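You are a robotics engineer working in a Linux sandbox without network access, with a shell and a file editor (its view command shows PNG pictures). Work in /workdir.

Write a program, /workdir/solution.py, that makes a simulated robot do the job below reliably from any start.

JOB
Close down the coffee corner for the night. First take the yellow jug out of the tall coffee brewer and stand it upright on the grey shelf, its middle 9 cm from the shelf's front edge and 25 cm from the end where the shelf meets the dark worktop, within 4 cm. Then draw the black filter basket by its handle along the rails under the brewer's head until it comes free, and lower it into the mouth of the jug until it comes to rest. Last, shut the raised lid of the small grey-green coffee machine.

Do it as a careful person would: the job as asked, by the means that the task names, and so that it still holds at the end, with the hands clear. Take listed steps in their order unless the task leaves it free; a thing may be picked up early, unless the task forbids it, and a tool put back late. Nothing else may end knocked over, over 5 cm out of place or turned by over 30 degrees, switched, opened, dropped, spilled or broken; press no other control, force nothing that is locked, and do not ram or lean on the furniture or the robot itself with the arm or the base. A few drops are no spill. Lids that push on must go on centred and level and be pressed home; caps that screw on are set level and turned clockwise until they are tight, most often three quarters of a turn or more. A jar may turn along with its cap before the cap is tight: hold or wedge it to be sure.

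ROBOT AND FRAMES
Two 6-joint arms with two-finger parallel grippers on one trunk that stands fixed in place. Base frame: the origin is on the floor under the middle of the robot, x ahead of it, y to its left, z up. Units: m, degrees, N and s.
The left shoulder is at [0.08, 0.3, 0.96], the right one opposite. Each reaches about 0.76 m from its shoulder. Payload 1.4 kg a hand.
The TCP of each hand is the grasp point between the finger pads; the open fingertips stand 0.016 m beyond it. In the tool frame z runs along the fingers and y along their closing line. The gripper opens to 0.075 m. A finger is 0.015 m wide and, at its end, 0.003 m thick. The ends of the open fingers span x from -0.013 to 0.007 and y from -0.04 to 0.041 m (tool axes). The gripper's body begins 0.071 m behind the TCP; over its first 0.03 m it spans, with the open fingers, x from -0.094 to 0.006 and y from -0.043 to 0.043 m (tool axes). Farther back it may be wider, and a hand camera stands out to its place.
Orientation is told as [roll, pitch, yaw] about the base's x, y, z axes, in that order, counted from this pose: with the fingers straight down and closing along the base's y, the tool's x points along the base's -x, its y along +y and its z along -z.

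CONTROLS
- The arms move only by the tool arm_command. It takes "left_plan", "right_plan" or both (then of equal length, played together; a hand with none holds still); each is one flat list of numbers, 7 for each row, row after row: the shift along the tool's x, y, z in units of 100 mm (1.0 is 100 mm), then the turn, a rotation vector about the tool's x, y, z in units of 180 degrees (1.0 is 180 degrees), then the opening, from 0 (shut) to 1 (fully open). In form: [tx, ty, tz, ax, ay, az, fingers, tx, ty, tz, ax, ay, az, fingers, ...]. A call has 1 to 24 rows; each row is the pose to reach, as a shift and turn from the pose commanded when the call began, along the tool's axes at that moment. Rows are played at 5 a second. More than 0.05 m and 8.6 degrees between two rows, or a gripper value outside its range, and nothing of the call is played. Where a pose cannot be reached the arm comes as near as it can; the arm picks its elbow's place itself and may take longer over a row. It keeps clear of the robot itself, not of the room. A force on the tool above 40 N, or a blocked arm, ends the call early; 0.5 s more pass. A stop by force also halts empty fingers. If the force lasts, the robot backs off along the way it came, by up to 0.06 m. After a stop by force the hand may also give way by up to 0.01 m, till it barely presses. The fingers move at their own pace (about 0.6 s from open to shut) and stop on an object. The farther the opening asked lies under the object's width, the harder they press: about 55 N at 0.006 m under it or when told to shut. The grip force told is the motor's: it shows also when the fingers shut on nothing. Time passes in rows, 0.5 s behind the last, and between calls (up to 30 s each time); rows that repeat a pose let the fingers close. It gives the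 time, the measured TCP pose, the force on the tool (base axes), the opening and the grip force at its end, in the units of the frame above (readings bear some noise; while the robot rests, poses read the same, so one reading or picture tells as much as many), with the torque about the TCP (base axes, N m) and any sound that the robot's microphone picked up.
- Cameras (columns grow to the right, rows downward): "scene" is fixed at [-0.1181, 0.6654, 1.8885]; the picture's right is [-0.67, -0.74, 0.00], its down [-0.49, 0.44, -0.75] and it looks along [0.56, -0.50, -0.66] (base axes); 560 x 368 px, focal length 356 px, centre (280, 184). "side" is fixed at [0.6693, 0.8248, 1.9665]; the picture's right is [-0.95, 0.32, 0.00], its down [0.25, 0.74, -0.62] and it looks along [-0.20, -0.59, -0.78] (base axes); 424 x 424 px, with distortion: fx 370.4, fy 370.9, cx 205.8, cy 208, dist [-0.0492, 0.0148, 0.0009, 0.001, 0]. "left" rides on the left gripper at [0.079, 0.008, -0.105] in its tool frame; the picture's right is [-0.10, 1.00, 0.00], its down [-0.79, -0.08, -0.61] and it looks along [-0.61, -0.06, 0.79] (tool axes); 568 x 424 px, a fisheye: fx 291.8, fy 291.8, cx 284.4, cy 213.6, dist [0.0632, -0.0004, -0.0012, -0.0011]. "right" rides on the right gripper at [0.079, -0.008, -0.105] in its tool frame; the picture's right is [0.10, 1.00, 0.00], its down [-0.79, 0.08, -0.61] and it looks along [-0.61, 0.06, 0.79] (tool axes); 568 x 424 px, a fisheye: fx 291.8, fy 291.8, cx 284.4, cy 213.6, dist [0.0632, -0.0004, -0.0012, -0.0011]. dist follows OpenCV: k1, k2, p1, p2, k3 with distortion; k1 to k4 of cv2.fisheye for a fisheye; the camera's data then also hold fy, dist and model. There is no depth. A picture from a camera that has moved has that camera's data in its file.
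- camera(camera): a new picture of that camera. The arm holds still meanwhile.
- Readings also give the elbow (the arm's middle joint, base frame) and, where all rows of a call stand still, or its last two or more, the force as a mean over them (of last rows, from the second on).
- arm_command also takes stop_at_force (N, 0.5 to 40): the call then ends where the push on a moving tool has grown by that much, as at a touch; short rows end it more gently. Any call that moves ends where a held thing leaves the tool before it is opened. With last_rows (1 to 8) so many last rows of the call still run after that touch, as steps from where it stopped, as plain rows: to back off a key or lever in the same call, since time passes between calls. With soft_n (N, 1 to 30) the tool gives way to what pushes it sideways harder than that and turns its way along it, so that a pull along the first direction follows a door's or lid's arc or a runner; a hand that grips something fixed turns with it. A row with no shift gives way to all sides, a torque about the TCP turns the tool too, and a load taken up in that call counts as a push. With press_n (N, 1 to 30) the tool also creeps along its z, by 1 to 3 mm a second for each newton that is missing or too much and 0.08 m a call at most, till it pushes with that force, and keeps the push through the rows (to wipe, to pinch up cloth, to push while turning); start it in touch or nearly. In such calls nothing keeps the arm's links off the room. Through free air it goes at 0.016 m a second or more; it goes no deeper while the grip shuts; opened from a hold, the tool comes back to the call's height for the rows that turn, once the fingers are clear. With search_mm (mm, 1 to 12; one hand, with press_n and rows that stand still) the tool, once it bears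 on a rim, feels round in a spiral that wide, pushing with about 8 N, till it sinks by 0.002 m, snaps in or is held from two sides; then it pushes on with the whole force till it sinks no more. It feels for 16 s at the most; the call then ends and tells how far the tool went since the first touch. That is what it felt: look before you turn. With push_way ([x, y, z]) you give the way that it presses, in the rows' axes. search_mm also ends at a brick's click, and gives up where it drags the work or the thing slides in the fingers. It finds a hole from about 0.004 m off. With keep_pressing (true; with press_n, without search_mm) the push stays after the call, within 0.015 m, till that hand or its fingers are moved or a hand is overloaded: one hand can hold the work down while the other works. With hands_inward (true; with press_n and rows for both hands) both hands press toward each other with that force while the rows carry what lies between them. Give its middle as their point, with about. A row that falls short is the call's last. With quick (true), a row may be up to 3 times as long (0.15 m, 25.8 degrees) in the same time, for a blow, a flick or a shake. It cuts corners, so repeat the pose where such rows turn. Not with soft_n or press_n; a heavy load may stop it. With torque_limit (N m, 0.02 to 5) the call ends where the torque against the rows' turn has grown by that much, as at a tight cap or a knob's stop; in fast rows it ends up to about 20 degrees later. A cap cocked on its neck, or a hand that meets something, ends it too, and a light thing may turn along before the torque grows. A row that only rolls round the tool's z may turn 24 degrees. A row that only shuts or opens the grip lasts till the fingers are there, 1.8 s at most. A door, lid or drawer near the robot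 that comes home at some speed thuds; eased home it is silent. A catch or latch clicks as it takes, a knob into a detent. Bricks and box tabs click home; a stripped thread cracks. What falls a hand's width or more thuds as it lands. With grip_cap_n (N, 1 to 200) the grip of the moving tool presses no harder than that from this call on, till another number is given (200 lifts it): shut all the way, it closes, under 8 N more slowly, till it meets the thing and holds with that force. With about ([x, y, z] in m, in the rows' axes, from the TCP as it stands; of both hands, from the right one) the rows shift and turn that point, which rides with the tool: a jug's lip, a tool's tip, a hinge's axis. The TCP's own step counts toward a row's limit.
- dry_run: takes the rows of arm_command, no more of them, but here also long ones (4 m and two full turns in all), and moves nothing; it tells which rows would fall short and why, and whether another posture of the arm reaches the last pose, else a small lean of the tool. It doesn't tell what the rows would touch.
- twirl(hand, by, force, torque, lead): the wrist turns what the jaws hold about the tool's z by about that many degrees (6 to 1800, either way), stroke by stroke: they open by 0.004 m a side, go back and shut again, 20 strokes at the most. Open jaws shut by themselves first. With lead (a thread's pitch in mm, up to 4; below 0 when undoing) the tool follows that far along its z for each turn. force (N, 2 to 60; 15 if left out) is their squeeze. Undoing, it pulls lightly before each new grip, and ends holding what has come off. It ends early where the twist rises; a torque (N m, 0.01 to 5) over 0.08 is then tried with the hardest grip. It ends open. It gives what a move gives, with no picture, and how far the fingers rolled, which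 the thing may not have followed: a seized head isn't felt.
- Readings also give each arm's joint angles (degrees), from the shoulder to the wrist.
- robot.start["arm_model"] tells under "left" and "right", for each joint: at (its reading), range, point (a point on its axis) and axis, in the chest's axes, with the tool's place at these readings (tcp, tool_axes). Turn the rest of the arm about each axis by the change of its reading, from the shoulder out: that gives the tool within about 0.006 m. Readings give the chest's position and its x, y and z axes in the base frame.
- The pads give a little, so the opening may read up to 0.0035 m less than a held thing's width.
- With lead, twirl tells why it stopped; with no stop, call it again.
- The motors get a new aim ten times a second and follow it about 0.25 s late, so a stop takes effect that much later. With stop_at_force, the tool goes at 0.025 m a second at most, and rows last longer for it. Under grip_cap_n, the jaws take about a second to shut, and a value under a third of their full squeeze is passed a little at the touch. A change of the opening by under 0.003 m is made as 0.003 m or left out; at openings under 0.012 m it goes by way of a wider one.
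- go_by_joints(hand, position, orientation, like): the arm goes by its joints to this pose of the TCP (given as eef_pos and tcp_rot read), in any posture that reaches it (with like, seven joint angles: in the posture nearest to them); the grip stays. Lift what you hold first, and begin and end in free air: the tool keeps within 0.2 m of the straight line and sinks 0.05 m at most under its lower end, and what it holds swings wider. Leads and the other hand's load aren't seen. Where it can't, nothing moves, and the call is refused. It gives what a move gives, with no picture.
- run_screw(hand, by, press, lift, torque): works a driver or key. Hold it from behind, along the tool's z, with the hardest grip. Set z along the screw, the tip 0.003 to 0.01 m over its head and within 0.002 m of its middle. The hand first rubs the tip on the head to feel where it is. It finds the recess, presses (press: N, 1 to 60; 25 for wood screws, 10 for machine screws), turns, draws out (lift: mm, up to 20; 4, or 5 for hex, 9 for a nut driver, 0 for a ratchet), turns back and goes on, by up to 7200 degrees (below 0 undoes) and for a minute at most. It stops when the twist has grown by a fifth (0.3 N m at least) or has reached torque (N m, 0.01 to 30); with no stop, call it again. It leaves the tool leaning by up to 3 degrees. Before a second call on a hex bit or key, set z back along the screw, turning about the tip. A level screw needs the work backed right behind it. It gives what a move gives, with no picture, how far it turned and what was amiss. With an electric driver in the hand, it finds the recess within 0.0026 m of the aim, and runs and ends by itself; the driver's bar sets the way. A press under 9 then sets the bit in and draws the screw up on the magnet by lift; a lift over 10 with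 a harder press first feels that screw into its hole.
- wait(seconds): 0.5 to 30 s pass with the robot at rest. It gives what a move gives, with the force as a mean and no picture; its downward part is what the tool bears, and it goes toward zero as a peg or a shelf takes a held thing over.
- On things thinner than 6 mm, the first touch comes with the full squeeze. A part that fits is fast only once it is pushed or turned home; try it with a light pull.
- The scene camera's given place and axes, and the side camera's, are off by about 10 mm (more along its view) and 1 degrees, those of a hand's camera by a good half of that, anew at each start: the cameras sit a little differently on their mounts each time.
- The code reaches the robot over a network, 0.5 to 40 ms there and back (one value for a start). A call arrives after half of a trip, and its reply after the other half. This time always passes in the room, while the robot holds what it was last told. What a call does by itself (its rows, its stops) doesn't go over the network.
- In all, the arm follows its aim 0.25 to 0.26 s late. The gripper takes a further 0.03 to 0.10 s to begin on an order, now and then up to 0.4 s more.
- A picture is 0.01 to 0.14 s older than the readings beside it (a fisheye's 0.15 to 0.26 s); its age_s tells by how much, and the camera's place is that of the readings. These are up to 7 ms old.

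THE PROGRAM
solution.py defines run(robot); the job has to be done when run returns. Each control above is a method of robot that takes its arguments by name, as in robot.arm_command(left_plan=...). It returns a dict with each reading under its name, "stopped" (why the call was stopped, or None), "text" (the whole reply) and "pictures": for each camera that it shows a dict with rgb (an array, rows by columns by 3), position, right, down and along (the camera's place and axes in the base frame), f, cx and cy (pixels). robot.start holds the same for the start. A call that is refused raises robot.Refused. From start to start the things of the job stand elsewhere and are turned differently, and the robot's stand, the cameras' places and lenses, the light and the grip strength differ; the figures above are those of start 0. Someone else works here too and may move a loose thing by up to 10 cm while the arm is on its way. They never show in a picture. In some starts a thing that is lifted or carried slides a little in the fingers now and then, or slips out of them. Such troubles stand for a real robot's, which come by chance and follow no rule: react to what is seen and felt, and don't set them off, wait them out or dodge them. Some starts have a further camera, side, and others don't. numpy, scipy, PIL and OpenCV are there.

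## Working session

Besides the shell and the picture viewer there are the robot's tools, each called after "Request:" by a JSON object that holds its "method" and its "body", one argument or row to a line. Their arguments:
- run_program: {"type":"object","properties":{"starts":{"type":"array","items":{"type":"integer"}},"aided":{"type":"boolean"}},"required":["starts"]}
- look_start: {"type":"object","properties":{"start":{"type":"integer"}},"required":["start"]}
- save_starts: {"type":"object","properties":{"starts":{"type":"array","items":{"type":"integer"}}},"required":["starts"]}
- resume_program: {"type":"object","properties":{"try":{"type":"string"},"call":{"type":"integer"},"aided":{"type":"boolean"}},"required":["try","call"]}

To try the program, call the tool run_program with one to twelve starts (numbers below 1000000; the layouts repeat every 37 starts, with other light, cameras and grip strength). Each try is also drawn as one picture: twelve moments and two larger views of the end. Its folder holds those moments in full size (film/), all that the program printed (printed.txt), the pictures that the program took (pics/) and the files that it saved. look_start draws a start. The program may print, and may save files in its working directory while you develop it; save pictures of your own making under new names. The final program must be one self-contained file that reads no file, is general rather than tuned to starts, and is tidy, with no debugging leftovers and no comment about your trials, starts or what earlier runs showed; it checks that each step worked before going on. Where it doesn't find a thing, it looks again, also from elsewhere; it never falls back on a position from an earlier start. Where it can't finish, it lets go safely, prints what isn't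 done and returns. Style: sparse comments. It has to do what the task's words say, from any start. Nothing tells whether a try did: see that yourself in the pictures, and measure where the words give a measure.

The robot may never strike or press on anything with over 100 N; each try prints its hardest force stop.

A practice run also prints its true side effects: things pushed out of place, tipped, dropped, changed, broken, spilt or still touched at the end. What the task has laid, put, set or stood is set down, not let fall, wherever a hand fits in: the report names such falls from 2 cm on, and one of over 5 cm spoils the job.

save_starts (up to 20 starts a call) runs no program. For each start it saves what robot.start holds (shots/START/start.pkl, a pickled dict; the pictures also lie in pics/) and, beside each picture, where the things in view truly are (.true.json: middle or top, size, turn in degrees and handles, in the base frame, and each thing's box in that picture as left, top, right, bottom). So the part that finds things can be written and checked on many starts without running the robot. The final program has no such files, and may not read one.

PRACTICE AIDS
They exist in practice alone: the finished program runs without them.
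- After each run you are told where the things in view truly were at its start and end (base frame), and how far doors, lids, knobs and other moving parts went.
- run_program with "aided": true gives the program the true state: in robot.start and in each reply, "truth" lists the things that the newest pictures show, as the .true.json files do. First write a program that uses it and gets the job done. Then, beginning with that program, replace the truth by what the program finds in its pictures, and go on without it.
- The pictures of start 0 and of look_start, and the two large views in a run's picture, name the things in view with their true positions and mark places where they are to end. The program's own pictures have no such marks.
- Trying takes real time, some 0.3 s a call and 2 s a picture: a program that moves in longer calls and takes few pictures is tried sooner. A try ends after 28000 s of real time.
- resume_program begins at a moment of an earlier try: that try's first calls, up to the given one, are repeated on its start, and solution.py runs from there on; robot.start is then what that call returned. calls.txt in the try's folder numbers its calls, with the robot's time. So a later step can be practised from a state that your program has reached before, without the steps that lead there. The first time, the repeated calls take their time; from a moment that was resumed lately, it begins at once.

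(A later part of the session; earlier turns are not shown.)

```bash
cd /workdir; cat src/b_see.py
```

```text
from a_geo import *


class Camera:
    def __init__(self, picture, T=None):
        self.rgb = np.asarray(picture['rgb'])
        self.focal = np.array([picture['f'], picture.get('fy', picture['f'])])
        self.centre = np.array([picture['cx'], picture['cy']])
        self.fisheye = picture.get('model') == 'fisheye'
        self.dist = np.array(picture.get('dist', [0] * 5), float)
        axes = Rotation.from_matrix(np.array([picture['right'], picture['down'], picture['along']]).T).as_matrix()
        self.T = pose(picture['position'], axes) if T is None else T
        self.blind = np.zeros(self.rgb.shape[:2], np.uint8)
        red, green, blue = cv2.split(cv2.GaussianBlur(self.rgb.astype(np.float32), (0, 0), 0.7))
        self.grey = (red + green + blue) / 3
        self.gold = np.maximum(np.minimum(red, 1.5 * green) - 1.6 * blue, 0)
        self.yellow = np.clip((self.gold / (red + 25) - 0.25) / 0.2, 0, 1)

    @property
    def eye(self):
        return self.T[:3, 3]

    def at(self, T):
        other = copy.copy(self)
        other.T = T
        return other

    def within(self, frame):
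        return self.at(inverse(frame) @ self.T)

    def nudged(self, step, about):
        return self.at(pose(about + step[:3], Rotation.from_rotvec(step[3:]).as_matrix()) @ pose(-about) @ self.T)

    def project(self, points):
        q, k = (points - self.eye) @ self.T[:3, :3], self.dist
        if self.fisheye:
            r = np.hypot(q[..., 0], q[..., 1]) + 1e-12
            angle = np.arctan2(r, q[..., 2])
            a2 = np.minimum(angle, 1.4) ** 2
            xy = q[..., :2] * (angle * (1 + a2 * (k[0] + a2 * (k[1] + a2 * (k[2] + a2 * k[3])))) / r)[..., None]
        else:
            x, y = np.moveaxis(q[..., :2] / np.maximum(q[..., 2:], 1e-3), -1, 0)
            r2 = np.minimum(x * x + y * y, 1.5)
            g = 1 + r2 * (k[0] + r2 * (k[1] + r2 * k[4]))
            xy = np.stack([x * g + 2 * k[2] * x * y + k[3] * (r2 + 2 * x * x), y * g + k[2] * (r2 + 2 * y * y) + 2 * k[3] * x * y], -1)
        return xy * self.focal + self.centre

    def pick(self, image, uv):
        return image[np.clip(uv[..., 1], 0, image.shape[0] - 1).astype(int), np.clip(uv[..., 0], 0, image.shape[1] - 1).astype(int)]

    def shows(self, uv):
        return np.all((uv > 3) & (uv < np.array(self.blind.shape[::-1]) - 4), -1) & (self.pick(self.blind, uv) == 0)

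    def blot(self, corners):
        """Takes a convex body out of what the picture is trusted for."""
        share = np.linspace(0, 1, 7)[:, None, None, None]
        points = (corners[:, None] * share + corners[None] * (1 - share)).reshape(-1, 3)
        points = points[unit(points - self.eye) @ self.T[:3, 2] > 0.1]
        if len(points):
            hull = cv2.convexHull(self.project(points).astype(np.int32))
            self.blind = self.blind.copy()
            cv2.fillConvexPoly(self.blind, hull, 1)
            cv2.polylines(self.blind, [hull], True, 1, 8)

    def sensitivity(self, points, about):
        uv = self.project(points)
        return np.stack([(self.nudged(1e-4 * e, about).project(points) - uv) / 1e-4 for e in np.eye(6)], -1)


class Shape:
    """Edges to look for in a picture, with the solids that hide them. Shade is 1 for light, -1 for dark, 0 for either.

    Of a plain shape, which is all of one colour, only the silhouette counts.
    """
    CORNER, MARK, LEFT, RIGHT = range(4)

    def __init__(self, step, plain=False):
        self.step, self.plain, self.edges, self.boxes, self.drums = step, plain, np.zeros((0, 15)), [], []

    def add(self, points, along, a, b, radius, shade, kind):
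        columns = [np.broadcast_to(v, points.shape) for v in (points, along, a, b)]
        self.edges = np.r_[self.edges, np.column_stack(columns + [np.broadcast_to(v, len(points)) for v in (radius, shade, kind)])]

    def shares(self, length):
        count = max(2, round(length / self.step))
        return (np.arange(count) + 0.5) / count

    def line(self, p, q, a, shade, b=None, radius=0, sparse=1):
        p, q = np.array(p, float), np.array(q, float)
        points = p + (q - p) * self.shares(norm(q - p) / sparse)[:, None]
        self.add(points, unit(q - p), a, a if b is None else b, radius, shade, self.MARK if b is None else self.CORNER)

    def rod(self, p, q, radius, shade):
        points = p + np.subtract(q, p) * self.shares(norm(np.subtract(q, p)))[:, None]
        for kind in (self.LEFT, self.RIGHT):
            self.add(points, unit(np.subtract(q, p)), 0, 0, radius, shade, kind)

    def block(self, lo, hi, frame=np.eye(4), inset=0.0015):
        self.boxes.append((inverse(frame), np.add(lo, inset), np.subtract(hi, inset)))

    def box(self, lo, hi, shade, radius=0, frame=np.eye(4)):
        centre, half, R = carry(frame, np.add(lo, hi) / 2), np.subtract(hi, lo) / 2 - radius, frame[:3, :3]
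        for i, u, v in itertools.product(range(3), (-1, 1), (-1, 1)):
            j, k = (i + 1) % 3, (i + 2) % 3
            middle = centre + u * half[j] * R[:, j] + v * half[k] * R[:, k]
            if half[i] > 0.004:
                self.line(middle - half[i] * R[:, i], middle + half[i] * R[:, i], u * R[:, j], shade, v * R[:, k], radius)
        self.block(lo, hi, frame, 0.0015 + 0.3 * radius)

    def ring(self, centre, size, axis, shade, face=None, radius=0, facing=None):
        angles = 2 * np.pi * self.shares(max(2 * np.pi * size, 12 * self.step))[:, None]
        first = unit(np.cross(axis, [0.1, 1, 0.2]))
        out = np.cos(angles) * first + np.sin(angles) * np.cross(axis, first)
        a = out if facing is None else facing
        self.add(centre + (size - radius) * out, np.cross(axis, out), a, a if face is None else face, radius, shade,
                 self.MARK if face is None else self.CORNER)

    def drum(self, x, y, z0, z1, r0, r1, shade, foot=False, top=False, radius=0):
        share = self.shares(z1 - z0)
        for kind in (self.LEFT, self.RIGHT):
            self.add([x, y, z0] + (z1 - z0) * share[:, None] * Z, Z, (r1 - r0) / (z1 - z0) * X, 0, r0 + (r1 - r0) * share, shade, kind)
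        if foot:
            self.ring((x, y, z0 + radius), r0, Z, shade, -Z, radius)
        if top:
            self.ring((x, y, z1 - radius), r1, Z, shade, Z, radius)
        self.drums.append((x, y, z0 + 0.002 + 0.6 * radius, z1 - 0.002, r0 - 0.002, r1 - 0.002))

    def hidden(self, eye, points):
        ray = points - eye
        reach, hidden = np.inf if self.plain else 1 - 0.004 / norm(ray), np.zeros(ray.shape[:-1], bool)
        for frame, lo, hi in self.boxes:
            start, d = carry(frame, eye), ray @ frame[:3, :3].T + 1e-12
            t0, t1 = (lo - start) / d, (hi - start) / d
            enter, leave = np.minimum(t0, t1).max(-1), np.maximum(t0, t1).min(-1)
            hidden |= (enter < leave) & (leave > 0) & (enter < reach)
        for x, y, z0, z1, r0, r1 in self.drums:
            start, flat, rise = eye[:2] - [x, y], ray[..., :2], ray[..., 2] + 1e-12
            t0, t1 = (z0 - eye[2]) / rise, (z1 - eye[2]) / rise
            enter, leave = np.maximum(np.minimum(t0, t1), 0), np.minimum(np.maximum(t0, t1), reach)
            t = np.clip(-(flat @ start) / (dot(flat, flat) + 1e-12), enter, leave)
            hidden |= (enter < leave) & (norm(start + t[..., None] * flat) < r0 + (r1 - r0) * (eye[2] + t * rise - z0) / (z1 - z0))
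        return hidden

    def seen(self, camera):
        """The visible outline: points, their pixels, outward normals in the picture and shades."""
        core, along, a, b = np.split(self.edges[:, :12], 4, 1)
        radius, shade, kind = self.edges[:, 12:].T
        ray, curved = core - camera.eye, kind >= self.LEFT
        out = unit(np.cross(along, ray))
        out *= np.where(curved, np.where(kind == self.LEFT, 1, -1), np.sign(dot(out, a + b)))[:, None]
        flat = ray - dot(ray, along)[:, None] * along
        lean = np.clip(radius / (norm(flat) + 1e-9), 0, 0.9)[:, None]
        out = out * np.sqrt(1 - lean ** 2) - unit(flat) * lean
        points, along = core + radius[:, None] * out, along + (curved * a[:, 0])[:, None] * out
        uv = camera.project(points)
        tangent = camera.project(points + 0.002 * along) - uv
        normal = unit(tangent[:, ::-1] * [-1, 1])
        normal *= np.sign(dot(normal, camera.project(points + 0.002 * out) - uv))[:, None]
        good = (kind != self.CORNER) | ((dot(out, a) > 0) & (dot(out, b) > 0))
        good &= camera.shows(uv) & (unit(ray) @ camera.T[:3, 2] > 0.3) & (norm(tangent) * norm(ray) > 0.0005 * camera.focal[0])
        good[good] = ~self.hidden(camera.eye, points[good])
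        return points[good], uv[good], normal[good], shade[good]


def find_edges(image, uv, normal, shade, reach):
    """Along each normal, how far off the likeliest edge is and how clear it is."""
    steps = np.arange(-reach - 2, reach + 3)
    profile = 0
    for aside in (-1.5, 0, 1.5):
        grid = (uv[:, None] + steps[:, None] * normal[:, None] + aside * normal[:, None, ::-1] * [-1, 1] - 0.5).astype(np.float32)
        profile = profile + cv2.remap(image, grid[..., 0], grid[..., 1], cv2.INTER_LINEAR, borderMode=cv2.BORDER_REPLICATE) / 3
    drop = profile[:, :-2] - profile[:, 2:]
    drop = np.where(shade[:, None] == 0, abs(drop), drop * shade[:, None])
    contrast = drop[:, 1:-1] / (profile[:, 2:-2] + 25)
    peak = (drop[:, 1:-1] >= drop[:, :-2]) & (drop[:, 1:-1] > drop[:, 2:])
    score = np.where(peak, np.tanh(contrast / 0.25), 0) * np.exp(-0.5 * (steps[2:-2] / (0.8 * reach)) ** 2)
    row, best = np.arange(len(uv)), score.argmax(1)
    a, b, c = (drop[row, best + k] for k in range(3))
    offset = steps[best + 2] + np.clip(0.5 * (a - c) / np.minimum(a - 2 * b + c, -1e-6), -0.5, 0.5)
    return offset, np.where(score[row, best] > 0, np.clip((contrast[row, best] - 0.04) / 0.16, 0, 1), 0)


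def edge_maps(image, blur):
    gx, gy = cv2.Sobel(image, cv2.CV_32F, 1, 0) / 4, cv2.Sobel(image, cv2.CV_32F, 0, 1) / 4
    slope = np.hypot(gx, gy) + 1e-6
    strength, maps = np.clip((slope / (image + 25) - 0.04) / 0.2, 0, 1), []
    for angle in np.arange(16) * np.pi / 8:
        facing = np.clip((-gx * float(np.cos(angle)) - gy * float(np.sin(angle))) / slope, 0, 1)
        thick = cv2.dilate(strength * np.where(facing > 0.6, facing, 0) ** 12, np.ones((blur, blur), np.uint8))
        maps.append(cv2.GaussianBlur(thick, (0, 0), blur / 2 + 0.3))
    maps = np.array(maps)
    return np.concatenate([maps, np.maximum(maps[:8], maps[8:])])


def edge_support(maps, uv, normal, shade):
    k = np.round(bearing(normal) / 22.5).astype(int)
    k = np.where(shade == 0, 16 + k % 8, (k + 8 * (shade < 0)) % 16)
    u, v = np.clip(uv[..., 0], 0, maps.shape[2] - 1).astype(int), np.clip(uv[..., 1], 0, maps.shape[1] - 1).astype(int)
    return maps[k, v, u].mean(-1)


def snap(shape, camera, image, spread, about, step=np.zeros(6), reaches=(6, 4, 3, 2, 2)):
    """Moves the camera till the shape's outline lies on the image's edges; gives the match (0 to 1) and the camera."""
    for reach in reaches:
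        moved = camera.nudged(step, about)
        points, uv, normal, shade = shape.seen(moved)
        if len(points) < 12:
            return 0, camera
        offset, weight = find_edges(image, uv, normal, shade, reach)
        J, change = np.einsum('ni,nij->nj', normal, moved.sensitivity(points, about + step[:3])), np.zeros(6)
        for _ in range(5):
            w = 0.25 * weight / (1 + ((offset - J @ change) / (0.3 * reach)) ** 2)
            change = np.linalg.solve(J.T @ (J * w[:, None]) + np.diag(spread ** -2), J.T @ (w * offset) - step / spread ** 2)
        step = step + change
    return np.mean(weight * np.exp(-0.5 * ((offset - J @ change) / 0.8) ** 2)), camera.nudged(step, about)


def locate(shape, camera, image, spread, about, tries=4):
    """As snap, after a search through the given spread of shifts and turns."""
    spread, outline = np.array(spread, float), shape.seen(camera)
    if len(outline[0]) < 20:
        return 0, camera
    points, uv, normal, shade = (column[::len(column) // 250 + 1] for column in outline)
    J, random = camera.sensitivity(points, about), np.random.default_rng(0)
    metric = np.einsum('nia,nib->ab', J, J) / len(points)
    steps = np.r_[np.zeros((1, 6)), 1.3 * spread * random.normal(size=(6000, 6))]
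    maps = {blur: edge_maps(image, blur) for blur in (9, 5, 3)}
    for blur, keep in ((9, 150), (9, 100), (5, 60), (5, 40), (3, 40)):
        moved = uv + (steps @ J.reshape(-1, 6).T).reshape(len(steps), -1, 2)
        best = steps[np.argsort(0.002 * dot(steps / spread, steps / spread) - edge_support(maps[blur], moved, normal, shade))[:keep]]
        scatter = np.linalg.cholesky(inverse(metric * 6 / blur ** 2 + np.diag((0.7 * spread) ** -2)))
        steps = np.repeat(best, 2000 // keep, 0)
        steps = np.r_[best, steps + random.normal(size=steps.shape) @ scatter.T]
    starts = []
    for step in best:
        if all((step - other) @ metric @ (step - other) > 9 for other in starts):
            starts.append(step)
    return max((snap(shape, camera, image, spread, about, step) for step in starts[:tries]), key=lambda fit: fit[0])


def corner_shape(lid=None, basket=True, jug=None):
    s, b, m = Shape(0.012), BREWER_Y, MACHINE_Y
    s.line((0.409, WALL_Y, 0.599), (0.409, 1, 0.599), Z, -1, sparse=3)
    s.line((0.015, WALL_Y, 0.599), (0.409, WALL_Y, 0.599), Z, -1, sparse=2)
    s.line((0.015, WALL_Y, 0), (0.015, WALL_Y, 0.599), -X, -1, sparse=2)
    s.block((0, -1.46, -1), (0.5, WALL_Y, 2), inset=0.003)
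    s.line((0, 0, 0), (0.409, 0, 0), -Y, -1)
    s.line((0, WALL_Y, 0), (0, 0, 0), Z, 0, sparse=2)
    s.line((0, WALL_Y, -0.017), (0, 0, -0.017), -Z, 0, sparse=2)

    s.box(*centred(b, 0.0276, 0.38, 0.0978, 0, 0.029), -1, 0.004)
    s.box(*centred(b, 0.221, 0.38, 0.0984, 0.029, 0.43), 1, 0.003)
    s.box(*centred(b, 0.0357, 0.38, 0.0988, 0.43, 0.4483), 0, 0.002)
    s.box(*centred(b, 0.049, 0.38, 0.1009, 0.4483, 0.5447), 0, 0.003)
    s.box(*centred(b, 0.0297, 0.049, 0.1, 0.453, 0.5437), -1, 0.005)
    s.block(*centred(b, 0.036, 0.38, 0.1, 0.44, 0.555))
    s.line((0.0357, b - 0.099, 0.43), (0.0357, b + 0.099, 0.43), -Z, 1)
    s.line((0.0357, b - 0.099, 0.4483), (0.0357, b + 0.099, 0.4483), Z, 1)
    s.ring((0.021, b - 0.062, 0.492), 0.011, X, 1)
    for sign in (1, -1):
        s.box(*centred(b + sign * 0.0847, 0.05, 0.221, 0.0148, 0.4033, 0.4035), 0)
        s.line((0.05, b + sign * 0.07, 0.4033), (0.05, b + sign * 0.0994, 0.4033), -Z, 1)
        s.line((0.05, b + sign * 0.0994, 0.4033), (0.05, b + sign * 0.0994, 0.43), sign * Y, 1)
        s.line((0.0746, m + sign * 0.0579, 0.0213), (0.186, m + sign * 0.0579, 0.0213), sign * Y, -1)
        s.line((0.19, m + sign * 0.0519, 0.03), (0.19, m + sign * 0.0519, 0.165), sign * Y, -1)
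    if basket:
        s.drum(0.129, b, 0.33, 0.4, 0.0297, 0.0588, -1, foot=True)
        s.block((-0.151, -0.011, -0.01), (0, 0.011, 0.01), pose(BASKET_HOME), 0)

    s.box(*centred(m, 0.0816, 0.2118, 0.0689, 0.1653, 0.2537), 1, 0.012)
    s.box(*centred(m, 0.19, 0.2605, 0.0681, 0.02, 0.2684), 1, 0.012)
    s.box(*centred(m, 0.0692, 0.35, 0.0744, 0, 0.0196), 1, 0.007)
    s.line((0.19, m - 0.052, 0.0297), (0.19, m + 0.052, 0.0297), -Z, -1)
    s.ring((0.073, m, 0.2), 0.0116, X, 1)
    if lid is not None:
        s.box((-0.1417, -0.0671, 0), (0.0163, 0.0671, 0.0181), -1, 0.007, lid_pose(lid))

    x, y = DRUMS[0][:2]
    s.drum(x, y, 0, 0.0237, 0.0753, 0.0753, -1, foot=True)
    s.drum(x, y, 0.0237, 0.2644, 0.075, 0.075, 0)
    s.drum(x, y, 0.2644, 0.338, 0.0753, 0.0753, -1)
    s.drum(x, y, 0.338, 0.3677, 0.0753, 0.046, -1)
    s.drum(x, y, 0.3677, 0.4057, 0.0346, 0.0346, -1, top=True, radius=0.006)
    s.ring((x, y, 0.0237), 0.0753, Z, -1, facing=Z)
    s.ring((x, y, 0.2644), 0.0753, Z, -1, facing=-Z)
    s.drum(*DRUMS[2][:2], 0, 0.2537, 0.0514, 0.0514, 1, foot=True, top=True)
    if jug is not None:
        s.drums.append((*jug[:2, 3], jug[2, 3], jug[2, 3] + JUG_H, JUG_R + 0.006, JUG_R + 0.006))
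    return s


def finger_shape(side, opening):
    s = Shape(0.003)
    for sign in (1, -1):
        def at(x, y, z):
            return x, sign * (y + opening / 2) + 0.001, z
        plated = sign == side
        wide, knee, heel = (0.021, -0.0515, -0.0683) if plated else (0.023, -0.0545, -0.0624)
        outer = [at(0.0058, 0.0016, 0.016), at(0.0074, 0.0059, -0.0146), at(0.0074, wide, knee), at(0.0074, wide, heel)]
        inner = [at(0.0058, 0, 0.016), at(-0.0088, 0, 0.0155), at(-0.0473, 0, -0.0416)]
        for points, out in ((outer, sign * Y), (inner, -sign * Y - X)):
            for p, q in zip(points, points[1:]):
                s.line(p, q, out, -1)
        if plated:
            s.line(at(0.0074, -0.016, -0.0643), at(0.0074, -0.03, -0.0643), Z, -1)
        else:
            s.line(at(0.0074, wide, heel), at(-0.0176, wide, heel), -Z, -1)
    return s


def hand_parts(side, opening):
    """Convex parts of a gripper, as corners in its tool frame."""
    middle = [(0.007, 0.0065, -0.015), (-0.028, 0, -0.015), (0.007, 0, -0.015)]
    tip = [(0.007, 0, 0.016), (0.007, 0.002, 0.016), (-0.009, 0, 0.016), (-0.009, 0.002, 0.016)]
    root = [(0.007, 0.022, -0.052), (0.007, 0.022, -0.07), (0.007, 0, -0.07), (-0.06, 0, -0.06), (-0.06, 0.022, -0.07)]
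    carriage = list(itertools.product((0.008, -0.02), (-0.038, 0.022), (-0.064, -0.08)))
    parts = [(np.array(part) + opening / 2 * Y) * [1, sign, 1] for sign in (1, -1) for part in (middle + tip, middle + root)]
    return parts + [(np.array(carriage) + opening / 2 * Y) * [1, side, 1],
                    np.array(list(itertools.product((0.008, -0.09), (-0.046, 0.046), (-0.072, -0.11))))]


def camera_mount(picture, side, opening):
    """Where a hand's camera really sits, from the outline of the fingers in its picture."""
    along = unit(np.array([-0.609, -0.06 * side, 0.791]))
    down = unit(np.cross(along, [-0.098 * side, 0.995, 0]))
    camera = Camera(picture, pose((0.079, 0.008 * side, -0.105), np.array([np.cross(down, along), down, along]).T))
    match, fitted = locate(finger_shape(side, opening), camera, camera.grey, [0.005] * 3 + [0.009] * 3, camera.eye)
    return match, fitted.T


def find_corner(camera, around, span):
    """The match, and the room's origin in the base frame as this camera sees it."""
    shape, steps = corner_shape(lid=60), np.arange(-span, span + 0.001, 0.015)
    origins = around + np.array(list(itertools.product(steps[abs(steps) < 0.16], steps, [0])))
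    points, _, normal, shade = shape.seen(camera.within(pose(around)))
    support = edge_support(edge_maps(camera.grey, 9), camera.project(points + origins[:, None]), normal, shade)
    starts = []
    for origin in origins[np.argsort(-support)]:
        if len(starts) < 3 and all(norm(origin - other) > 0.04 for other in starts):
            starts.append(origin)
    middle, fits = np.array([0.1, -0.65, 0.2]), []
    for origin in starts:
        view = camera.within(pose(origin))
        match, view = locate(shape, view, view.grey, [0.015] * 3 + [0.03 if view.fisheye else 0.015] * 3, view.eye, 2)
        fits.append((match, carry(camera.T @ inverse(view.T), middle) - middle))
    return max(fits, key=lambda fit: fit[0])


def jug_shape(loop):
    s = Shape(0.005, plain=True)
    s.drum(0, 0, 0.01, JUG_H, JUG_R, JUG_R, 1, top=True, radius=0.001)
    s.ring((0, 0, 0.008), JUG_R, Z, 1, -Z, 0.008)
    if loop:
        s.rod((LOOP_R, 0, LOOP_LOW + 0.01), (LOOP_R, 0, LOOP_HIGH - 0.01), BAR_R, 1)
        for z in (LOOP_LOW, LOOP_HIGH):
            s.rod((JUG_R + 0.003, 0, z), (LOOP_R - 0.01, 0, z), BAR_R, 1)
    return s


def ground(points):
    on_plate = (abs(points[..., 1] - BREWER_Y) < 0.1) & (points[..., 0] > 0.027)
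    return PLATE_Z * on_plate


def spot_jug(view, room, around, span):
    """The likeliest place of the standing jug near a given one, and how clearly it shows there."""
    steps = np.arange(-span, span + 0.001, 0.006)
    feet = around + np.array(list(itertools.product(steps[abs(steps) < 0.16], steps, [0])))
    feet[:, 2] = ground(feet)
    feet = feet[feet[:, 0] > 0]
    away = unit((feet - view.eye) * [1, 1, 0])
    lean = np.clip(JUG_R / norm((feet - view.eye)[:, :2]), 0, 0.9)[:, None]
    probes = [(feet - JUG_R * away, -Z), (feet + JUG_H * Z + np.sign(view.eye[2] - JUG_H - feet[:, 2:]) * JUG_R * away, Z)] * 2
    for sign, height in itertools.product((1, -1), (0.03, 0.08, 0.13, 0.18)):
        out = sign * np.cross(Z, away) * np.sqrt(1 - lean ** 2) - lean * away
        probes.append((feet + JUG_R * out + height * Z, out))
    score = 0
    for (edge, out), depth in itertools.product(probes, (0.007, 0.018)):
        inner, outer = view.project(edge - depth * out), view.project(edge + depth * out)
        usable = view.shows(inner) & view.shows(outer)
        score = score + usable * view.pick(view.yellow, inner) * (1 - view.pick(view.yellow, outer)) / (2 * len(probes))
    return score.max(), feet[score.argmax()]


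def fit_jug(view, jug, spread, loop, about=None):
    """The match, and the jug's pose with its outline laid on the yellow's edge."""
    about = JUG_H / 2 * Z if about is None else about
    match, fitted = locate(jug_shape(loop), view.within(jug), view.gold, spread, about, 2)
    return match, view.T @ inverse(fitted.T)


YAWS = np.arange(-180, 180, 3)


def loop_votes(view, jug, room):
    """For each turn of the jug about its axis, how well the handle would fit the yellow beside the body."""
    loop = np.r_[np.linspace((LOOP_R, 0, LOOP_LOW + 0.005), (LOOP_R, 0, LOOP_HIGH - 0.005), 8),
                 [(x, 0, z) for x in (0.08, 0.09, 0.1) for z in (LOOP_LOW, LOOP_HIGH)]]
    points = carry(jug, np.array([loop @ rot(Z, yaw).T for yaw in YAWS]))
    body, eye = Shape(1, plain=True), view.within(jug).eye
    body.drums.append((0, 0, -0.003, JUG_H + 0.003, JUG_R + 0.003, JUG_R + 0.003))
    uv = view.project(points)
    beside = ~body.hidden(eye, carry(inverse(jug), points))
    usable = beside & view.shows(uv) & ~room.hidden(view.eye, points)
    return np.sum(usable * (2 * view.pick(view.yellow, uv) - 1), 1)
```

```bash
cd /workdir; cat src/c_hand.py src/d_plan.py
```

```text
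from b_see import *


class Hand:
    """One arm. Its readings are off a little; the offset is learnt anew from each look at the corner."""

    def __init__(self, robot, name, origin):
        self.robot, self.name, self.origin = robot, name, origin
        self.side = 1 if name == 'left' else -1
        self.base = np.array([0.06, 0.3 * self.side, 0.96]) - origin
        self.shift, self.turn = np.zeros(3), np.eye(3)
        self.read(robot.start)
        self.aim, self.grip, self.load = self.reading, self.opening, None
        self.mount_match, self.mount = camera_mount(robot.start['pictures'][name], self.side, self.opening)

    def read(self, reply):
        turn = Rotation.from_euler('xyz', reply[self.name + '_tcp_rot'], degrees=True).as_matrix()
        self.reading = pose(reply[self.name + '_eef_pos'] - self.origin, turn @ DOWN)
        self.opening = reply[self.name + '_opening']
        self.force = np.array(reply.get(self.name + '_mean force', reply[self.name + '_force']))

    @property
    def T(self):
        return self.true(self.reading)

    def true(self, reading):
        return pose(reading[:3, 3] + self.shift, self.turn @ reading[:3, :3])

    def as_read(self, T):
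        reading = np.array(T)
        reading[..., :3, :3], reading[..., :3, 3] = self.turn.T @ T[..., :3, :3], T[..., :3, 3] - self.shift
        return reading

    def commands(self, poses, load):
        return self.as_read(poses) if load is None else braced(self.base, self.as_read(poses), load)

    def room_left(self, poses, load=None):
        return posture(self.base, self.commands(poses, load))[0]

    def balls(self, poses, opening):
        """The fingers, and the rest of the arm, as balls."""
        joints = posture(self.base + self.shift, poses)[1]
        return placed(poses, finger_balls(opening)), np.concatenate([placed(poses, palm_balls(opening)), arm_balls(joints)], 1)

    def play(self, aims, **options):
        """Plays the rows; tells whether all of them ran."""
        for first in range(0, len(aims), 24):
            rows = inverse(self.aim) @ aims[first:first + 24]
            plan = np.c_[10 * rows[:, :3, 3], Rotation.from_matrix(rows[:, :3, :3]).as_rotvec() / np.pi,
                         np.full(len(rows), min(self.grip / FULL_OPENING, 1))]
            reply = self.robot.arm_command(**{self.name + '_plan': plan.ravel().tolist()}, **options)
            self.read(reply)
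            self.stopped = reply['stopped'] or ('out of reach' if 'out of reach' in reply['text'] else None)
            self.aim = self.reading if self.stopped or 'soft_n' in options else aims[first:first + 24][-1]
            if self.stopped:
                return False
        return True

    def move(self, *way, step=0.02, turn=5, rest=1, **options):
        aims = between([self.aim, *self.commands(np.array(way), self.load)], step, turn)
        return self.play(np.concatenate([aims] + [aims[-1:]] * rest), **options)

    def settle(self, target, within=0.002):
        """Works off the sag that keeps the tool from its target."""
        wanted = self.as_read(target)
        for _ in range(2):
            distance, angle = gap(self.reading, wanted)
            if (distance < within and angle < 1) or distance > 0.03 or angle > 8:
                return
            self.aim = self.commands(self.T[None], self.load)[0]
            if not self.move(target):
                return

    def set_grip(self, opening, **options):
        self.grip = opening
        self.play(np.array([self.aim] * 4), **options)

    def look(self):
        view = Camera(self.robot.camera(camera=self.name)['pictures'][self.name], self.mount)
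        for part in hand_parts(self.side, self.opening):
            view.blot(part)
        return view.at(self.T @ self.mount)

    def align(self, view, shape, spread=(0.007, 0.03)):
        """Learns the readings' offset from where the corner shows in a picture; gives the match and the corrected view."""
        match, fitted = locate(shape, view, view.grey, np.repeat(spread, 3), self.T[:3, 3])
        if match < 0.4:
            return match, view
        T = fitted.T @ inverse(self.mount)
        self.shift, self.turn = T[:3, 3] - self.reading[:3, 3], T[:3, :3] @ self.reading[:3, :3].T
        return match, fitted
from c_hand import *

TURNS = np.arange(-150, 151, 10)


def loop_grips(deep):
    """Grips on the upright bar of the jug's handle, in the jug's frame: deep ones, or with the fingertips only."""
    asides = range(-110, 111, 10) if deep else [sign * aside for aside in range(90, 121, 4) for sign in (1, -1)]
    for aside, dip, height in itertools.product(asides, (0, 10, 20), (0.125, 0.09)):
        T = tool((LOOP_R, 0, height), 180 + aside, dip) @ pose((0.006 if deep else -0.006) * Z)
        way, opening = [backed(T, 0.08), T], 0.05 if abs(aside) < 50 else 0.038 if deep else 0.03
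        poses = between(way, 0.01)
        room = clearance(placed(poses, np.r_[palm_balls(opening), finger_balls(opening)]), to_jug).min()
        if room > (0.002 if deep else -0.002):
            yield Grip(way, opening, (0.011, 0.019), min(room, 0.008) + 0.1 * height - 0.0001 * dip - 0.005 * (not deep))


def rim_grips():
    """Slanting pinches on the jug's wall, good enough to turn it where it stands. The steeper, the firmer."""
    for angle, side, (dip, merit) in itertools.product(range(0, 360, 10), (1, -1), ((11, -0.04), (15, -0.02), (20, 0), (25, 0.005), (35, 0.01))):
        s, c = np.sin(np.radians(dip)), np.cos(np.radians(dip))
        depth, azimuth = 0.05 * s, angle - 90 * side
        tip, rear = 0.016 * c + 0.008 * s, 0.016 * c - 0.006 * s - depth * c / s
        radius = (JUG_R + np.sqrt((JUG_R - JUG_WALL) ** 2 - (tip - rear) ** 2 / 4)) / 2
        T = tool(radius * heading(angle) - (tip + rear) / 2 * heading(azimuth) + (JUG_H - depth + 0.016 * s + 0.006 * c) * Z, azimuth, dip)
        above = shifted(T, (depth + 0.007) * Z)
        if clearance(placed(T[None], finger_balls(0.036)), to_jug_loop)[0] > 0.015:
            yield Grip([shifted(above, -0.08 * heading(azimuth)), above, T], 0.036, (0.003, 0.02), merit)


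def basket_grips():
    """Grips on the basket's handle, in the basket's frame: from both sides, or from above and below."""
    poses = [(tool((-0.122, 0, -0.002), 0, dip), 0.002 - 0.0001 * abs(dip - 5)) for dip in range(-20, 21, 5)]
    poses += [(tool((-0.126, 0, 0), aside, 0, roll), -0.00002 * abs(aside)) for aside in range(-60, 61, 10) for roll in (90, -90)]
    return [Grip([backed(T, 0.055), T], 0.048, (0.01, 0.028), merit) for T, merit in poses]


def strung(*corners, step=0.03):
    return between([pose(p) for p in corners], step)[:, :3, 3]


class Planner:
    """What is known of the room, and ways for the hands through it."""

    def __init__(self, hands):
        self.hands, self.lid, self.basket, self.jug = hands, 60, pose(BASKET_HOME), None

    def leeway(self, hand, poses, opening, load=None, touching=None):
        """For each tool pose, the room to the arm's limits and the gap to the nearest obstacle."""
        room = hand.room_left(poses, load)
        gaps, usable = np.full(len(poses), -1.0), room > 0
        if not usable.any():
            return room, gaps
        own = np.concatenate(hand.balls(poses[usable], opening), 1)
        held = own[:, :0] if load is None else placed(poses[usable] @ load.frame, load.balls)
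        balls = np.concatenate([own, held], 1)
        found = [clearance(own, to_floors), clearance(balls, to_furniture)]
        for name, distance, frame in (('lid', to_lid, lid_pose(self.lid)), ('basket', to_basket, self.basket), ('jug', to_jug, self.jug)):
            if frame is not None and name not in (touching, load and load.name):
                found.append(clearance(balls, distance, frame))
        other = self.hands[self.hands[0] is hand]
        centres = other.balls(other.T[None], 0.04)[1][0, :, :3]
        found.append(clearance(balls, lambda P: KDTree(centres).query(P, distance_upper_bound=0.15)[0] - 0.045))
        gaps[usable] = np.min(found, 0)
        return room, gaps

    def route(self, hand, goal):
        """A way for an empty hand: straight if that is free, else by way of one or two other poses."""
        start, opening = hand.T, max(hand.opening, hand.grip)
        room, gaps = self.leeway(hand, np.array([start, goal]), opening)
        ends = np.array([start[:3, 3], goal[:3, 3]])

        def free(A, B):
            poses = between([A, B], 0.015, 6)
            away = norm(poses[:, None, :3, 3] - ends)
            has_room, has_gap = self.leeway(hand, poses, opening)
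            return has_room.min() > min(4, room.min() - 1) and np.all(has_gap > np.minimum((gaps - 0.004 + 0.1 * away).min(1), 0.025))

        if free(start, goal):
            return [goal]
        random, line = np.random.default_rng(0), between([start, start, goal], 0.01)
        vias = []
        for scale in np.linspace(0.3, 1.6, 500):
            T = line[random.integers(len(line))]
            vias.append(pose(T[:3, 3] + scale * random.normal(0, 0.08, 3), rot(unit(random.normal(size=3)), scale * 25) @ T[:3, :3]))
        has_room, has_gap = self.leeway(hand, np.array(vias), opening)
        vias = [T for T, good in zip(vias, (has_room > 10) & (has_gap > 0.03)) if good]
        vias.sort(key=lambda T: sum(np.dot(gap(T, end), (1, 0.003)) ** 2 for end in (start, goal)))
        firsts, lasts = [], []
        for T in vias[:120]:
            there, on = free(start, T), free(T, goal)
            if there and on:
                return [T, goal]
            firsts, lasts = firsts + [T] * there, lasts + [T] * on
        return next(([A, B, goal] for A in firsts[:12] for B in lasts[:12] if free(A, B)), None)

    def usable_grips(self, hand, name, grips, least=0.006):
        """The grips that this hand can take where the thing is now, each with a score, the best first."""
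        found = []
        for grip in grips:
            ends = getattr(self, name) @ np.array(grip.way)
            if hand.room_left(ends).min() > 8:
                room, gaps = self.leeway(hand, between([ends[0], *ends], 0.02), grip.opening, touching=name)
                if room.min() > 8 and gaps.min() > least:
                    found.append((min(gaps.min(), 0.02) + 0.0003 * min(room.min(), 25) + grip.merit, grip))
        return sorted(found, key=lambda entry: -entry[0])

    def steer(self, hand, load, start, places, final_cost):
        """Takes a held thing upright through the places, turning it as the arm needs; gives the cost and its poses."""
        def frame(place, turn):
            return pose(place, rot(Z, bearing(start[:3, 0]) + turn))

        spots, index = np.unique(places, axis=0, return_inverse=True)
        poses = np.tile(np.array([frame(0, turn) for turn in TURNS]), (len(spots), 1, 1))
        poses[:, :3, 3] = np.repeat(spots, len(TURNS), 0)
        room, gaps = self.leeway(hand, poses @ inverse(load.frame), 0.02, load)
        strain = np.maximum(1 - gaps / 0.03, 0) ** 2 + np.maximum(1 - room / 25, 0) ** 2
        strain = np.where((room > 5) & (gaps > 0.001), strain, np.inf).reshape(len(spots), -1)[index.ravel()]
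        total, came = np.where(TURNS == 0, 0, np.inf), []
        for costs in strain:
            options = np.array([np.r_[np.inf, total[:-1]] + 0.02, total, np.r_[total[1:], np.inf] + 0.02])
            total = options.min(0) + costs
            came.append(options.argmin(0) - 1)
        total = total + final_cost(bearing(start[:3, 0]) + TURNS)
        if np.isinf(total.min()):
            return np.inf, None
        ks = [total.argmin()]
        for steps in came[::-1]:
            ks.append(ks[-1] + steps[ks[-1]])
        turns = np.convolve(np.pad(TURNS[ks[::-1]], 1, 'edge'), np.ones(3) / 3, 'valid')[1:]
        return total.min(), [frame(place, turn) for place, turn in zip(places, turns)]

    def best_carry(self, name, grips, make_load, start, places, final_cost=np.zeros_like, count=10, least=0.006):
        """The hand, the grip and the thing's poses for the cheapest carry, or None."""
        best, least_cost = None, np.inf
        for hand in self.hands:
            for score, grip in self.usable_grips(hand, name, grips, least)[:count]:
                cost, frames = self.steer(hand, make_load(grip.way[-1]), start, places, final_cost)
                if cost - 200 * score < least_cost:
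                    best, least_cost = (hand, grip, frames), cost - 200 * score
        self.cost = least_cost
        return best
```

```bash
cd /workdir; cat dev/mk.sh dev/dbg.py dev/p1.py dev/mm.py dev/lay.py dev/st2.py
```

```text
#!/bin/bash
cd /workdir
cat src/a_geo.py src/b_see.py src/c_hand.py dev/dbg.py "$@" | grep -v '^from [a-e]_[a-z]* import' > solution.py
import pickle
np.set_printoptions(precision=3,suppress=True,linewidth=160)
class Spy:
    def __init__(s,robot): s.r=robot;s.start=robot.start;s.Refused=robot.Refused;s.truth={};s.n=0;s.last=robot.start;s.note(robot.start)
    def note(s,r):
        for t in r.get('truth',None) or []: s.truth[t['name']]=t
        if 'left_eef_pos' in r: s.last=r
    def __getattr__(s,k):
        def f(**kw):
            r=getattr(s.r,k)(**kw);s.note(r);s.n+=1
            if r.get('stopped') or 'out of reach' in r['text']: print('  STOP',s.n,r.get('stopped'),'|',r['text'].split('time_s')[0][:300])
            if 'sound' in r['text'] or 'heard' in r['text']: print('  SOUND',s.n,[l for l in r['text'].split('\n') if 'sound' in l or 'heard' in l])
            return r
        return f
def ang(T): return np.round([bearing(T[:3,2]),-np.degrees(np.arcsin(T[2,2]))],1)
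def tell(h,tag=''):
    print(h.robot.n,tag,h.name,'p',h.T[:3,3],'az,dip',ang(h.T),'lag',np.round(1000*(h.reading[:3,3]-h.aim[:3,3]),1),'F',h.force,'tq',h.robot.last[h.name+'_ft_torque'],'open',h.opening,h.robot.last[h.name+'_grasp_force'])
def offs(h): return f'shift {np.round(1000*h.shift,1)} turn {np.round(Rotation.from_matrix(h.turn).as_rotvec(degrees=True),1)}'
def jstr(J): return f'{J[:3,3]} yaw {bearing(J[:3,0]):.1f} tilt {tilt(J):.1f} toward {bearing(J[:3,2]):.0f}'
def true_origin(robot): return np.array(robot.truth['coffee pad machine']['centre'])-[0.207,-0.588,0.135]
def true_jug(robot):
    j=robot.truth['yellow coffee jug'];c=np.array(j['centre'])-.026*heading(j['yaw'])-true_origin(robot)-.095*Z
    return f"truth {c} yaw {j['yaw']} tilt {j['tilt']}"
def drawn(view,shapes,k=2):
    im=cv2.resize((255*(view.rgb[...,::-1]/255.)**.7).astype(np.uint8),None,fx=k,fy=k,interpolation=cv2.INTER_CUBIC)
    for shape,frame,image in shapes:
        P,uv,nn,sh=shape.seen(view.within(frame))
        if not len(P): continue
        off,w=find_edges(getattr(view,image),uv,nn,sh,2)
        for u,n,o,ww in zip(uv*k,nn,off,w):
            t=np.array([-n[1],n[0]])*1.5*k
            cv2.line(im,tuple((u-t).astype(int)),tuple((u+t).astype(int)),(0,255,0) if ww>.3 and abs(o)<1 else (0,0,255),1,cv2.LINE_AA)
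    cs,_=cv2.findContours(view.blind,cv2.RETR_LIST,cv2.CHAIN_APPROX_SIMPLE);cv2.drawContours(im,[c*k for c in cs],-1,(255,128,0),1)
    return im[::-1,::-1].copy() if view.fisheye else im
def keep(robot,tag,view,*shapes,**extra):
    cv2.imwrite(f'v{robot.n:03d}_{tag}.jpg',drawn(view,shapes))
    pickle.dump(dict(rgb=view.rgb,T=view.T,blind=np.packbits(view.blind),focal=view.focal,centre=view.centre,dist=view.dist,fisheye=view.fisheye,truth=robot.truth,**extra),open(f'v{robot.n:03d}_{tag}.pkl','wb'))
def run(robot):
    robot=Spy(robot)
    q,O=find_corner(Camera(robot.start['pictures']['scene']),np.array([.43,.56,.9]),.3);O[2]=.9
    print('origin',q,O,true_origin(robot))
    L,R=Hand(robot,'left',O),Hand(robot,'right',O)
    room=corner_shape(60,jug=pose((.125,BREWER_Y,.028)))
    L.move(shifted(L.T,(-.02,0,.07)),tool(np.array([.33,.3,1.15])-O,0,50),step=.03,turn=7)
    R.move(shifted(R.T,(-.02,0,.07)),tool(np.array([.32,-.25,1.15])-O,0,50),step=.03,turn=7)
    for h in(L,R):
        v=h.look();q,v=h.align(v,room,(.02,.03));print(h.name,q,offs(h));keep(robot,'first',v,(room,np.eye(4),'grey'))
    votes=0
    for az in(20,-20):
        R.move(tool(np.array([.12,BREWER_Y,.27])-.19*heading(az),az,42),step=.03,turn=7)
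        v=R.look();q,v=R.align(v,room);print(q,offs(R))
        sc,foot=spot_jug(v,room,np.array([.12,BREWER_Y,0]),.1);q,J=fit_jug(v,pose(foot),[.008,.008,.001,.004,.004,.001],False)
        votes=votes+loop_votes(v,J,corner_shape(60));print(sc,foot,q,jstr(J),true_jug(robot))
        keep(robot,'jug',v,(room,np.eye(4),'grey'),(jug_shape(False),J,'gold'))
    print(votes.max(),YAWS[votes>votes.max()-2])
    yaw=np.median(YAWS[votes>votes.max()-2]) if votes.max()<4 else YAWS[votes.argmax()]
    J=pose(J[:3,3],rot(Z,yaw));best=(-1,)
    def clear(T,opening):
        F,B=R.balls(T,opening);A=np.concatenate([F,B],1)
        return np.min([clearance(A,to_furniture),clearance(A,to_basket,pose(BASKET_HOME)),clearance(A,to_lid,lid_pose(60))]),F,B
    if abs(yaw)<55:
        for side in(1,-1):
            for az in range(-60,61,5):
                G,h=rim_grip(az+90*side-yaw,side,20);G=J@G;up=shifted(G,side*heading(az+90)*.004+(h+.01)*Z)
                way=[shifted(up,-.1*heading(az)),up,G];T=between(way,.01);c,F,B=clear(T,.04);c=min(c,clearance(F,to_jug_loop,J).min())
                if R.room_left(T).min()>5 and c>best[0]: best=(c,way,side,az)
    else:
        for az in range(-60,61,5):
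            for dip in(0,10,20):
                G=J@loop_grip(az-yaw,dip,.125);way=[backed(G,.1),G];T=between(way,.01);c,F,B=clear(T,.04)
                c=min(c,clearance(B,to_jug,J).min(),clearance(F,to_jug_wall,J).min()+.01)
                if R.room_left(T).min()>5 and c>best[0]: best=(c,way,az,dip)
    print(best[0],best[2:]);way=best[1]
    R.move(backed(way[0],.02),way[0]);R.settle(way[0]);tell(R,'pre')
    v=R.look();q,v=R.align(v,room);q2,J2=fit_jug(v,J,[.005,.005,.001,.004,.004,.1],True);print(q,offs(R),q2,jstr(J2),true_jug(robot));keep(robot,'pre',v,(room,np.eye(4),'grey'),(jug_shape(True),J2,'gold'))
    way=[J2@inverse(J)@T for T in way];J=J2
    R.set_grip(.04)
    for T in way[1:]:
        R.move(T,step=.01,stop_at_force=12);tell(R,'way');R.settle(T);tell(R,'settled')
    def see(tag):
        nonlocal G
        v=R.look();q,Jn=fit_jug(v,R.T@inverse(G),[.004,.004,.004,.05,.05,.05],True,G[:3,3]);G=inverse(Jn)@R.T
        print(tag,round(q,2),jstr(Jn),true_jug(robot),'G',G[:3,3]);keep(robot,tag,v,(jug_shape(True),Jn,'gold'))
    G=inverse(J)@R.T;see('open')
    R.set_grip(0);tell(R,'shut');see('shut')
    A=R.true(R.aim)
    R.move(shifted(A,.015*Z),step=.005,rest=4);tell(R,'lift');see('lift')
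    R.move(shifted(A,.025*Z-.03*X),step=.005,rest=4);tell(R,'lift');see('lift2')
    R.move(shifted(A,.03*Z-.05*X),shifted(A,.03*Z-.02*X),shifted(A,.03*Z-.05*X),step=.02,rest=4);tell(R,'shake');see('shake')
    robot.wait(seconds=10);see('wait');robot.camera(camera='side');robot.camera(camera='scene')
    R.move(shifted(A,.025*Z-.02*X),shifted(A,-.02*X),step=.005,rest=4);tell(R,'down');see('down')
    R.set_grip(.04);tell(R,'open');see('opened')
import sys,glob,cv2
sys.path.insert(0,'/workdir/dev')
from mont import mont
cols,sc=int(sys.argv[1]),float(sys.argv[2]);fs=[f for p in sys.argv[3:] for f in sorted(glob.glob('/workdir/runs/'+p))]
ims=[cv2.imread(f) for f in fs]
ims=[i[::-1,::-1] if '/pics/' in f and ('left' in f or 'right' in f) else i for i,f in zip(ims,fs)]
w=max(i.shape[1] for i in ims);ims=[cv2.resize(i,None,fx=w/i.shape[1],fy=w/i.shape[1]) for i in ims]
mont(ims,'/workdir/dev/m.png',cols,sc,[f.split('/')[3][4:]+' '+f.split('/')[-1][:-4] for f in fs])
import sys,json,glob,pickle;sys.path.insert(0,'/workdir/src')
from a_geo import *
def layouts():
    out=[]
    for s in range(37):
        T={t['name']:t for f in glob.glob(f'/workdir/shots/{s}/pics/*.true.json') for t in json.load(open(f))['things']}
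        o=np.array(T['coffee shelf']['top'])+[-.11,.37,0];j=T['yellow coffee jug']
        c=np.array(j['centre'])-.026*heading(j['yaw'])-o;c[2]=PLATE_Z
        out.append((o,pose(c,rot(Z,j['yaw'])),j['yaw']))
    return out
from lay import *
from d_plan import *
import time
np.set_printoptions(precision=3,suppress=True)
def fake(name,o):
    h=Hand.__new__(Hand);h.name=name;h.origin=o;h.side=1 if name=='left' else -1;h.base=np.array([.06,.3*h.side,.96])-o;h.shift=np.zeros(3);h.turn=np.eye(3);h.load=None;h.opening=h.grip=.075
    h.reading=tool(h.base+.27*heading(35*h.side)+.17*Z,35*h.side,55);return h
LG,RG,BG=list(loop_grips(True)),list(rim_grips())+list(loop_grips(False)),basket_grips()
GOAL=np.array([.09,-.25,0]);TT=np.array([.09,BREWER_Y+.01,PLATE_Z])
def desc(p,J):
    h,g,fr=p;T=J@g.way[-1];return f"{h.name} {'rim' if len(g.way)==3 else 'loop'} az {bearing(T[:3,2]):.0f} dip {-np.degrees(np.arcsin(T[2,2])):.0f} -> yaw {bearing(fr[-1][:3,0]):.0f}"
if __name__=='__main__':
  print(len(LG),len(RG))
  LL=layouts();rng=np.random.default_rng(1)
  while len(LL)<37+60:
    yaw=round(rng.uniform(-180,180));J=pose((rng.uniform(.06,.155),BREWER_Y+rng.uniform(-.06,.06),.028),rot(Z,yaw))
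    if clearance(placed(J[None],jug_load(np.eye(4)).balls),to_furniture)[0]>.002: LL.append((LL[rng.integers(37)][0],J,yaw))
  for s,(o,J,yaw) in enumerate(LL):
    if len(sys.argv)>1 and str(s) not in sys.argv: continue
    P=Planner([fake('left',o),fake('right',o)]);P.jug=J;t=time.time();print(s,o[:2]-[.44,.67],J[:2,3]-[0,BREWER_Y],yaw,end=': ')
    for it in range(5):
        up=P.jug[:3,3]+.015*Z
        p=P.best_carry('jug',LG,jug_load,P.jug,strung(up,(-.04,up[1]*.3+.7*(BREWER_Y+.03),.06),(-.04,-.5,.06),GOAL+.04*Z,GOAL+.01*Z),count=5,least=.012)
        if p: print('CARRY',desc(p,P.jug),round(P.cost,1),end=' ');break
        up=P.jug[:3,3]+.006*Z
        p=P.best_carry('jug',LG+RG,jug_load,P.jug,np.r_[strung(up,TT+.006*Z,step=.02),[TT+.006*Z]*10],lambda y:.1*np.maximum(abs(wrap(y-150))-15,0),count=25,least=.004)
        if not p: print('NONE',end=' ');break
        print(desc(p,P.jug),round(P.cost,1),end=' | ');P.jug=shifted(p[2][-1],-.006*Z)
    print(round(time.time()-t,1))
```

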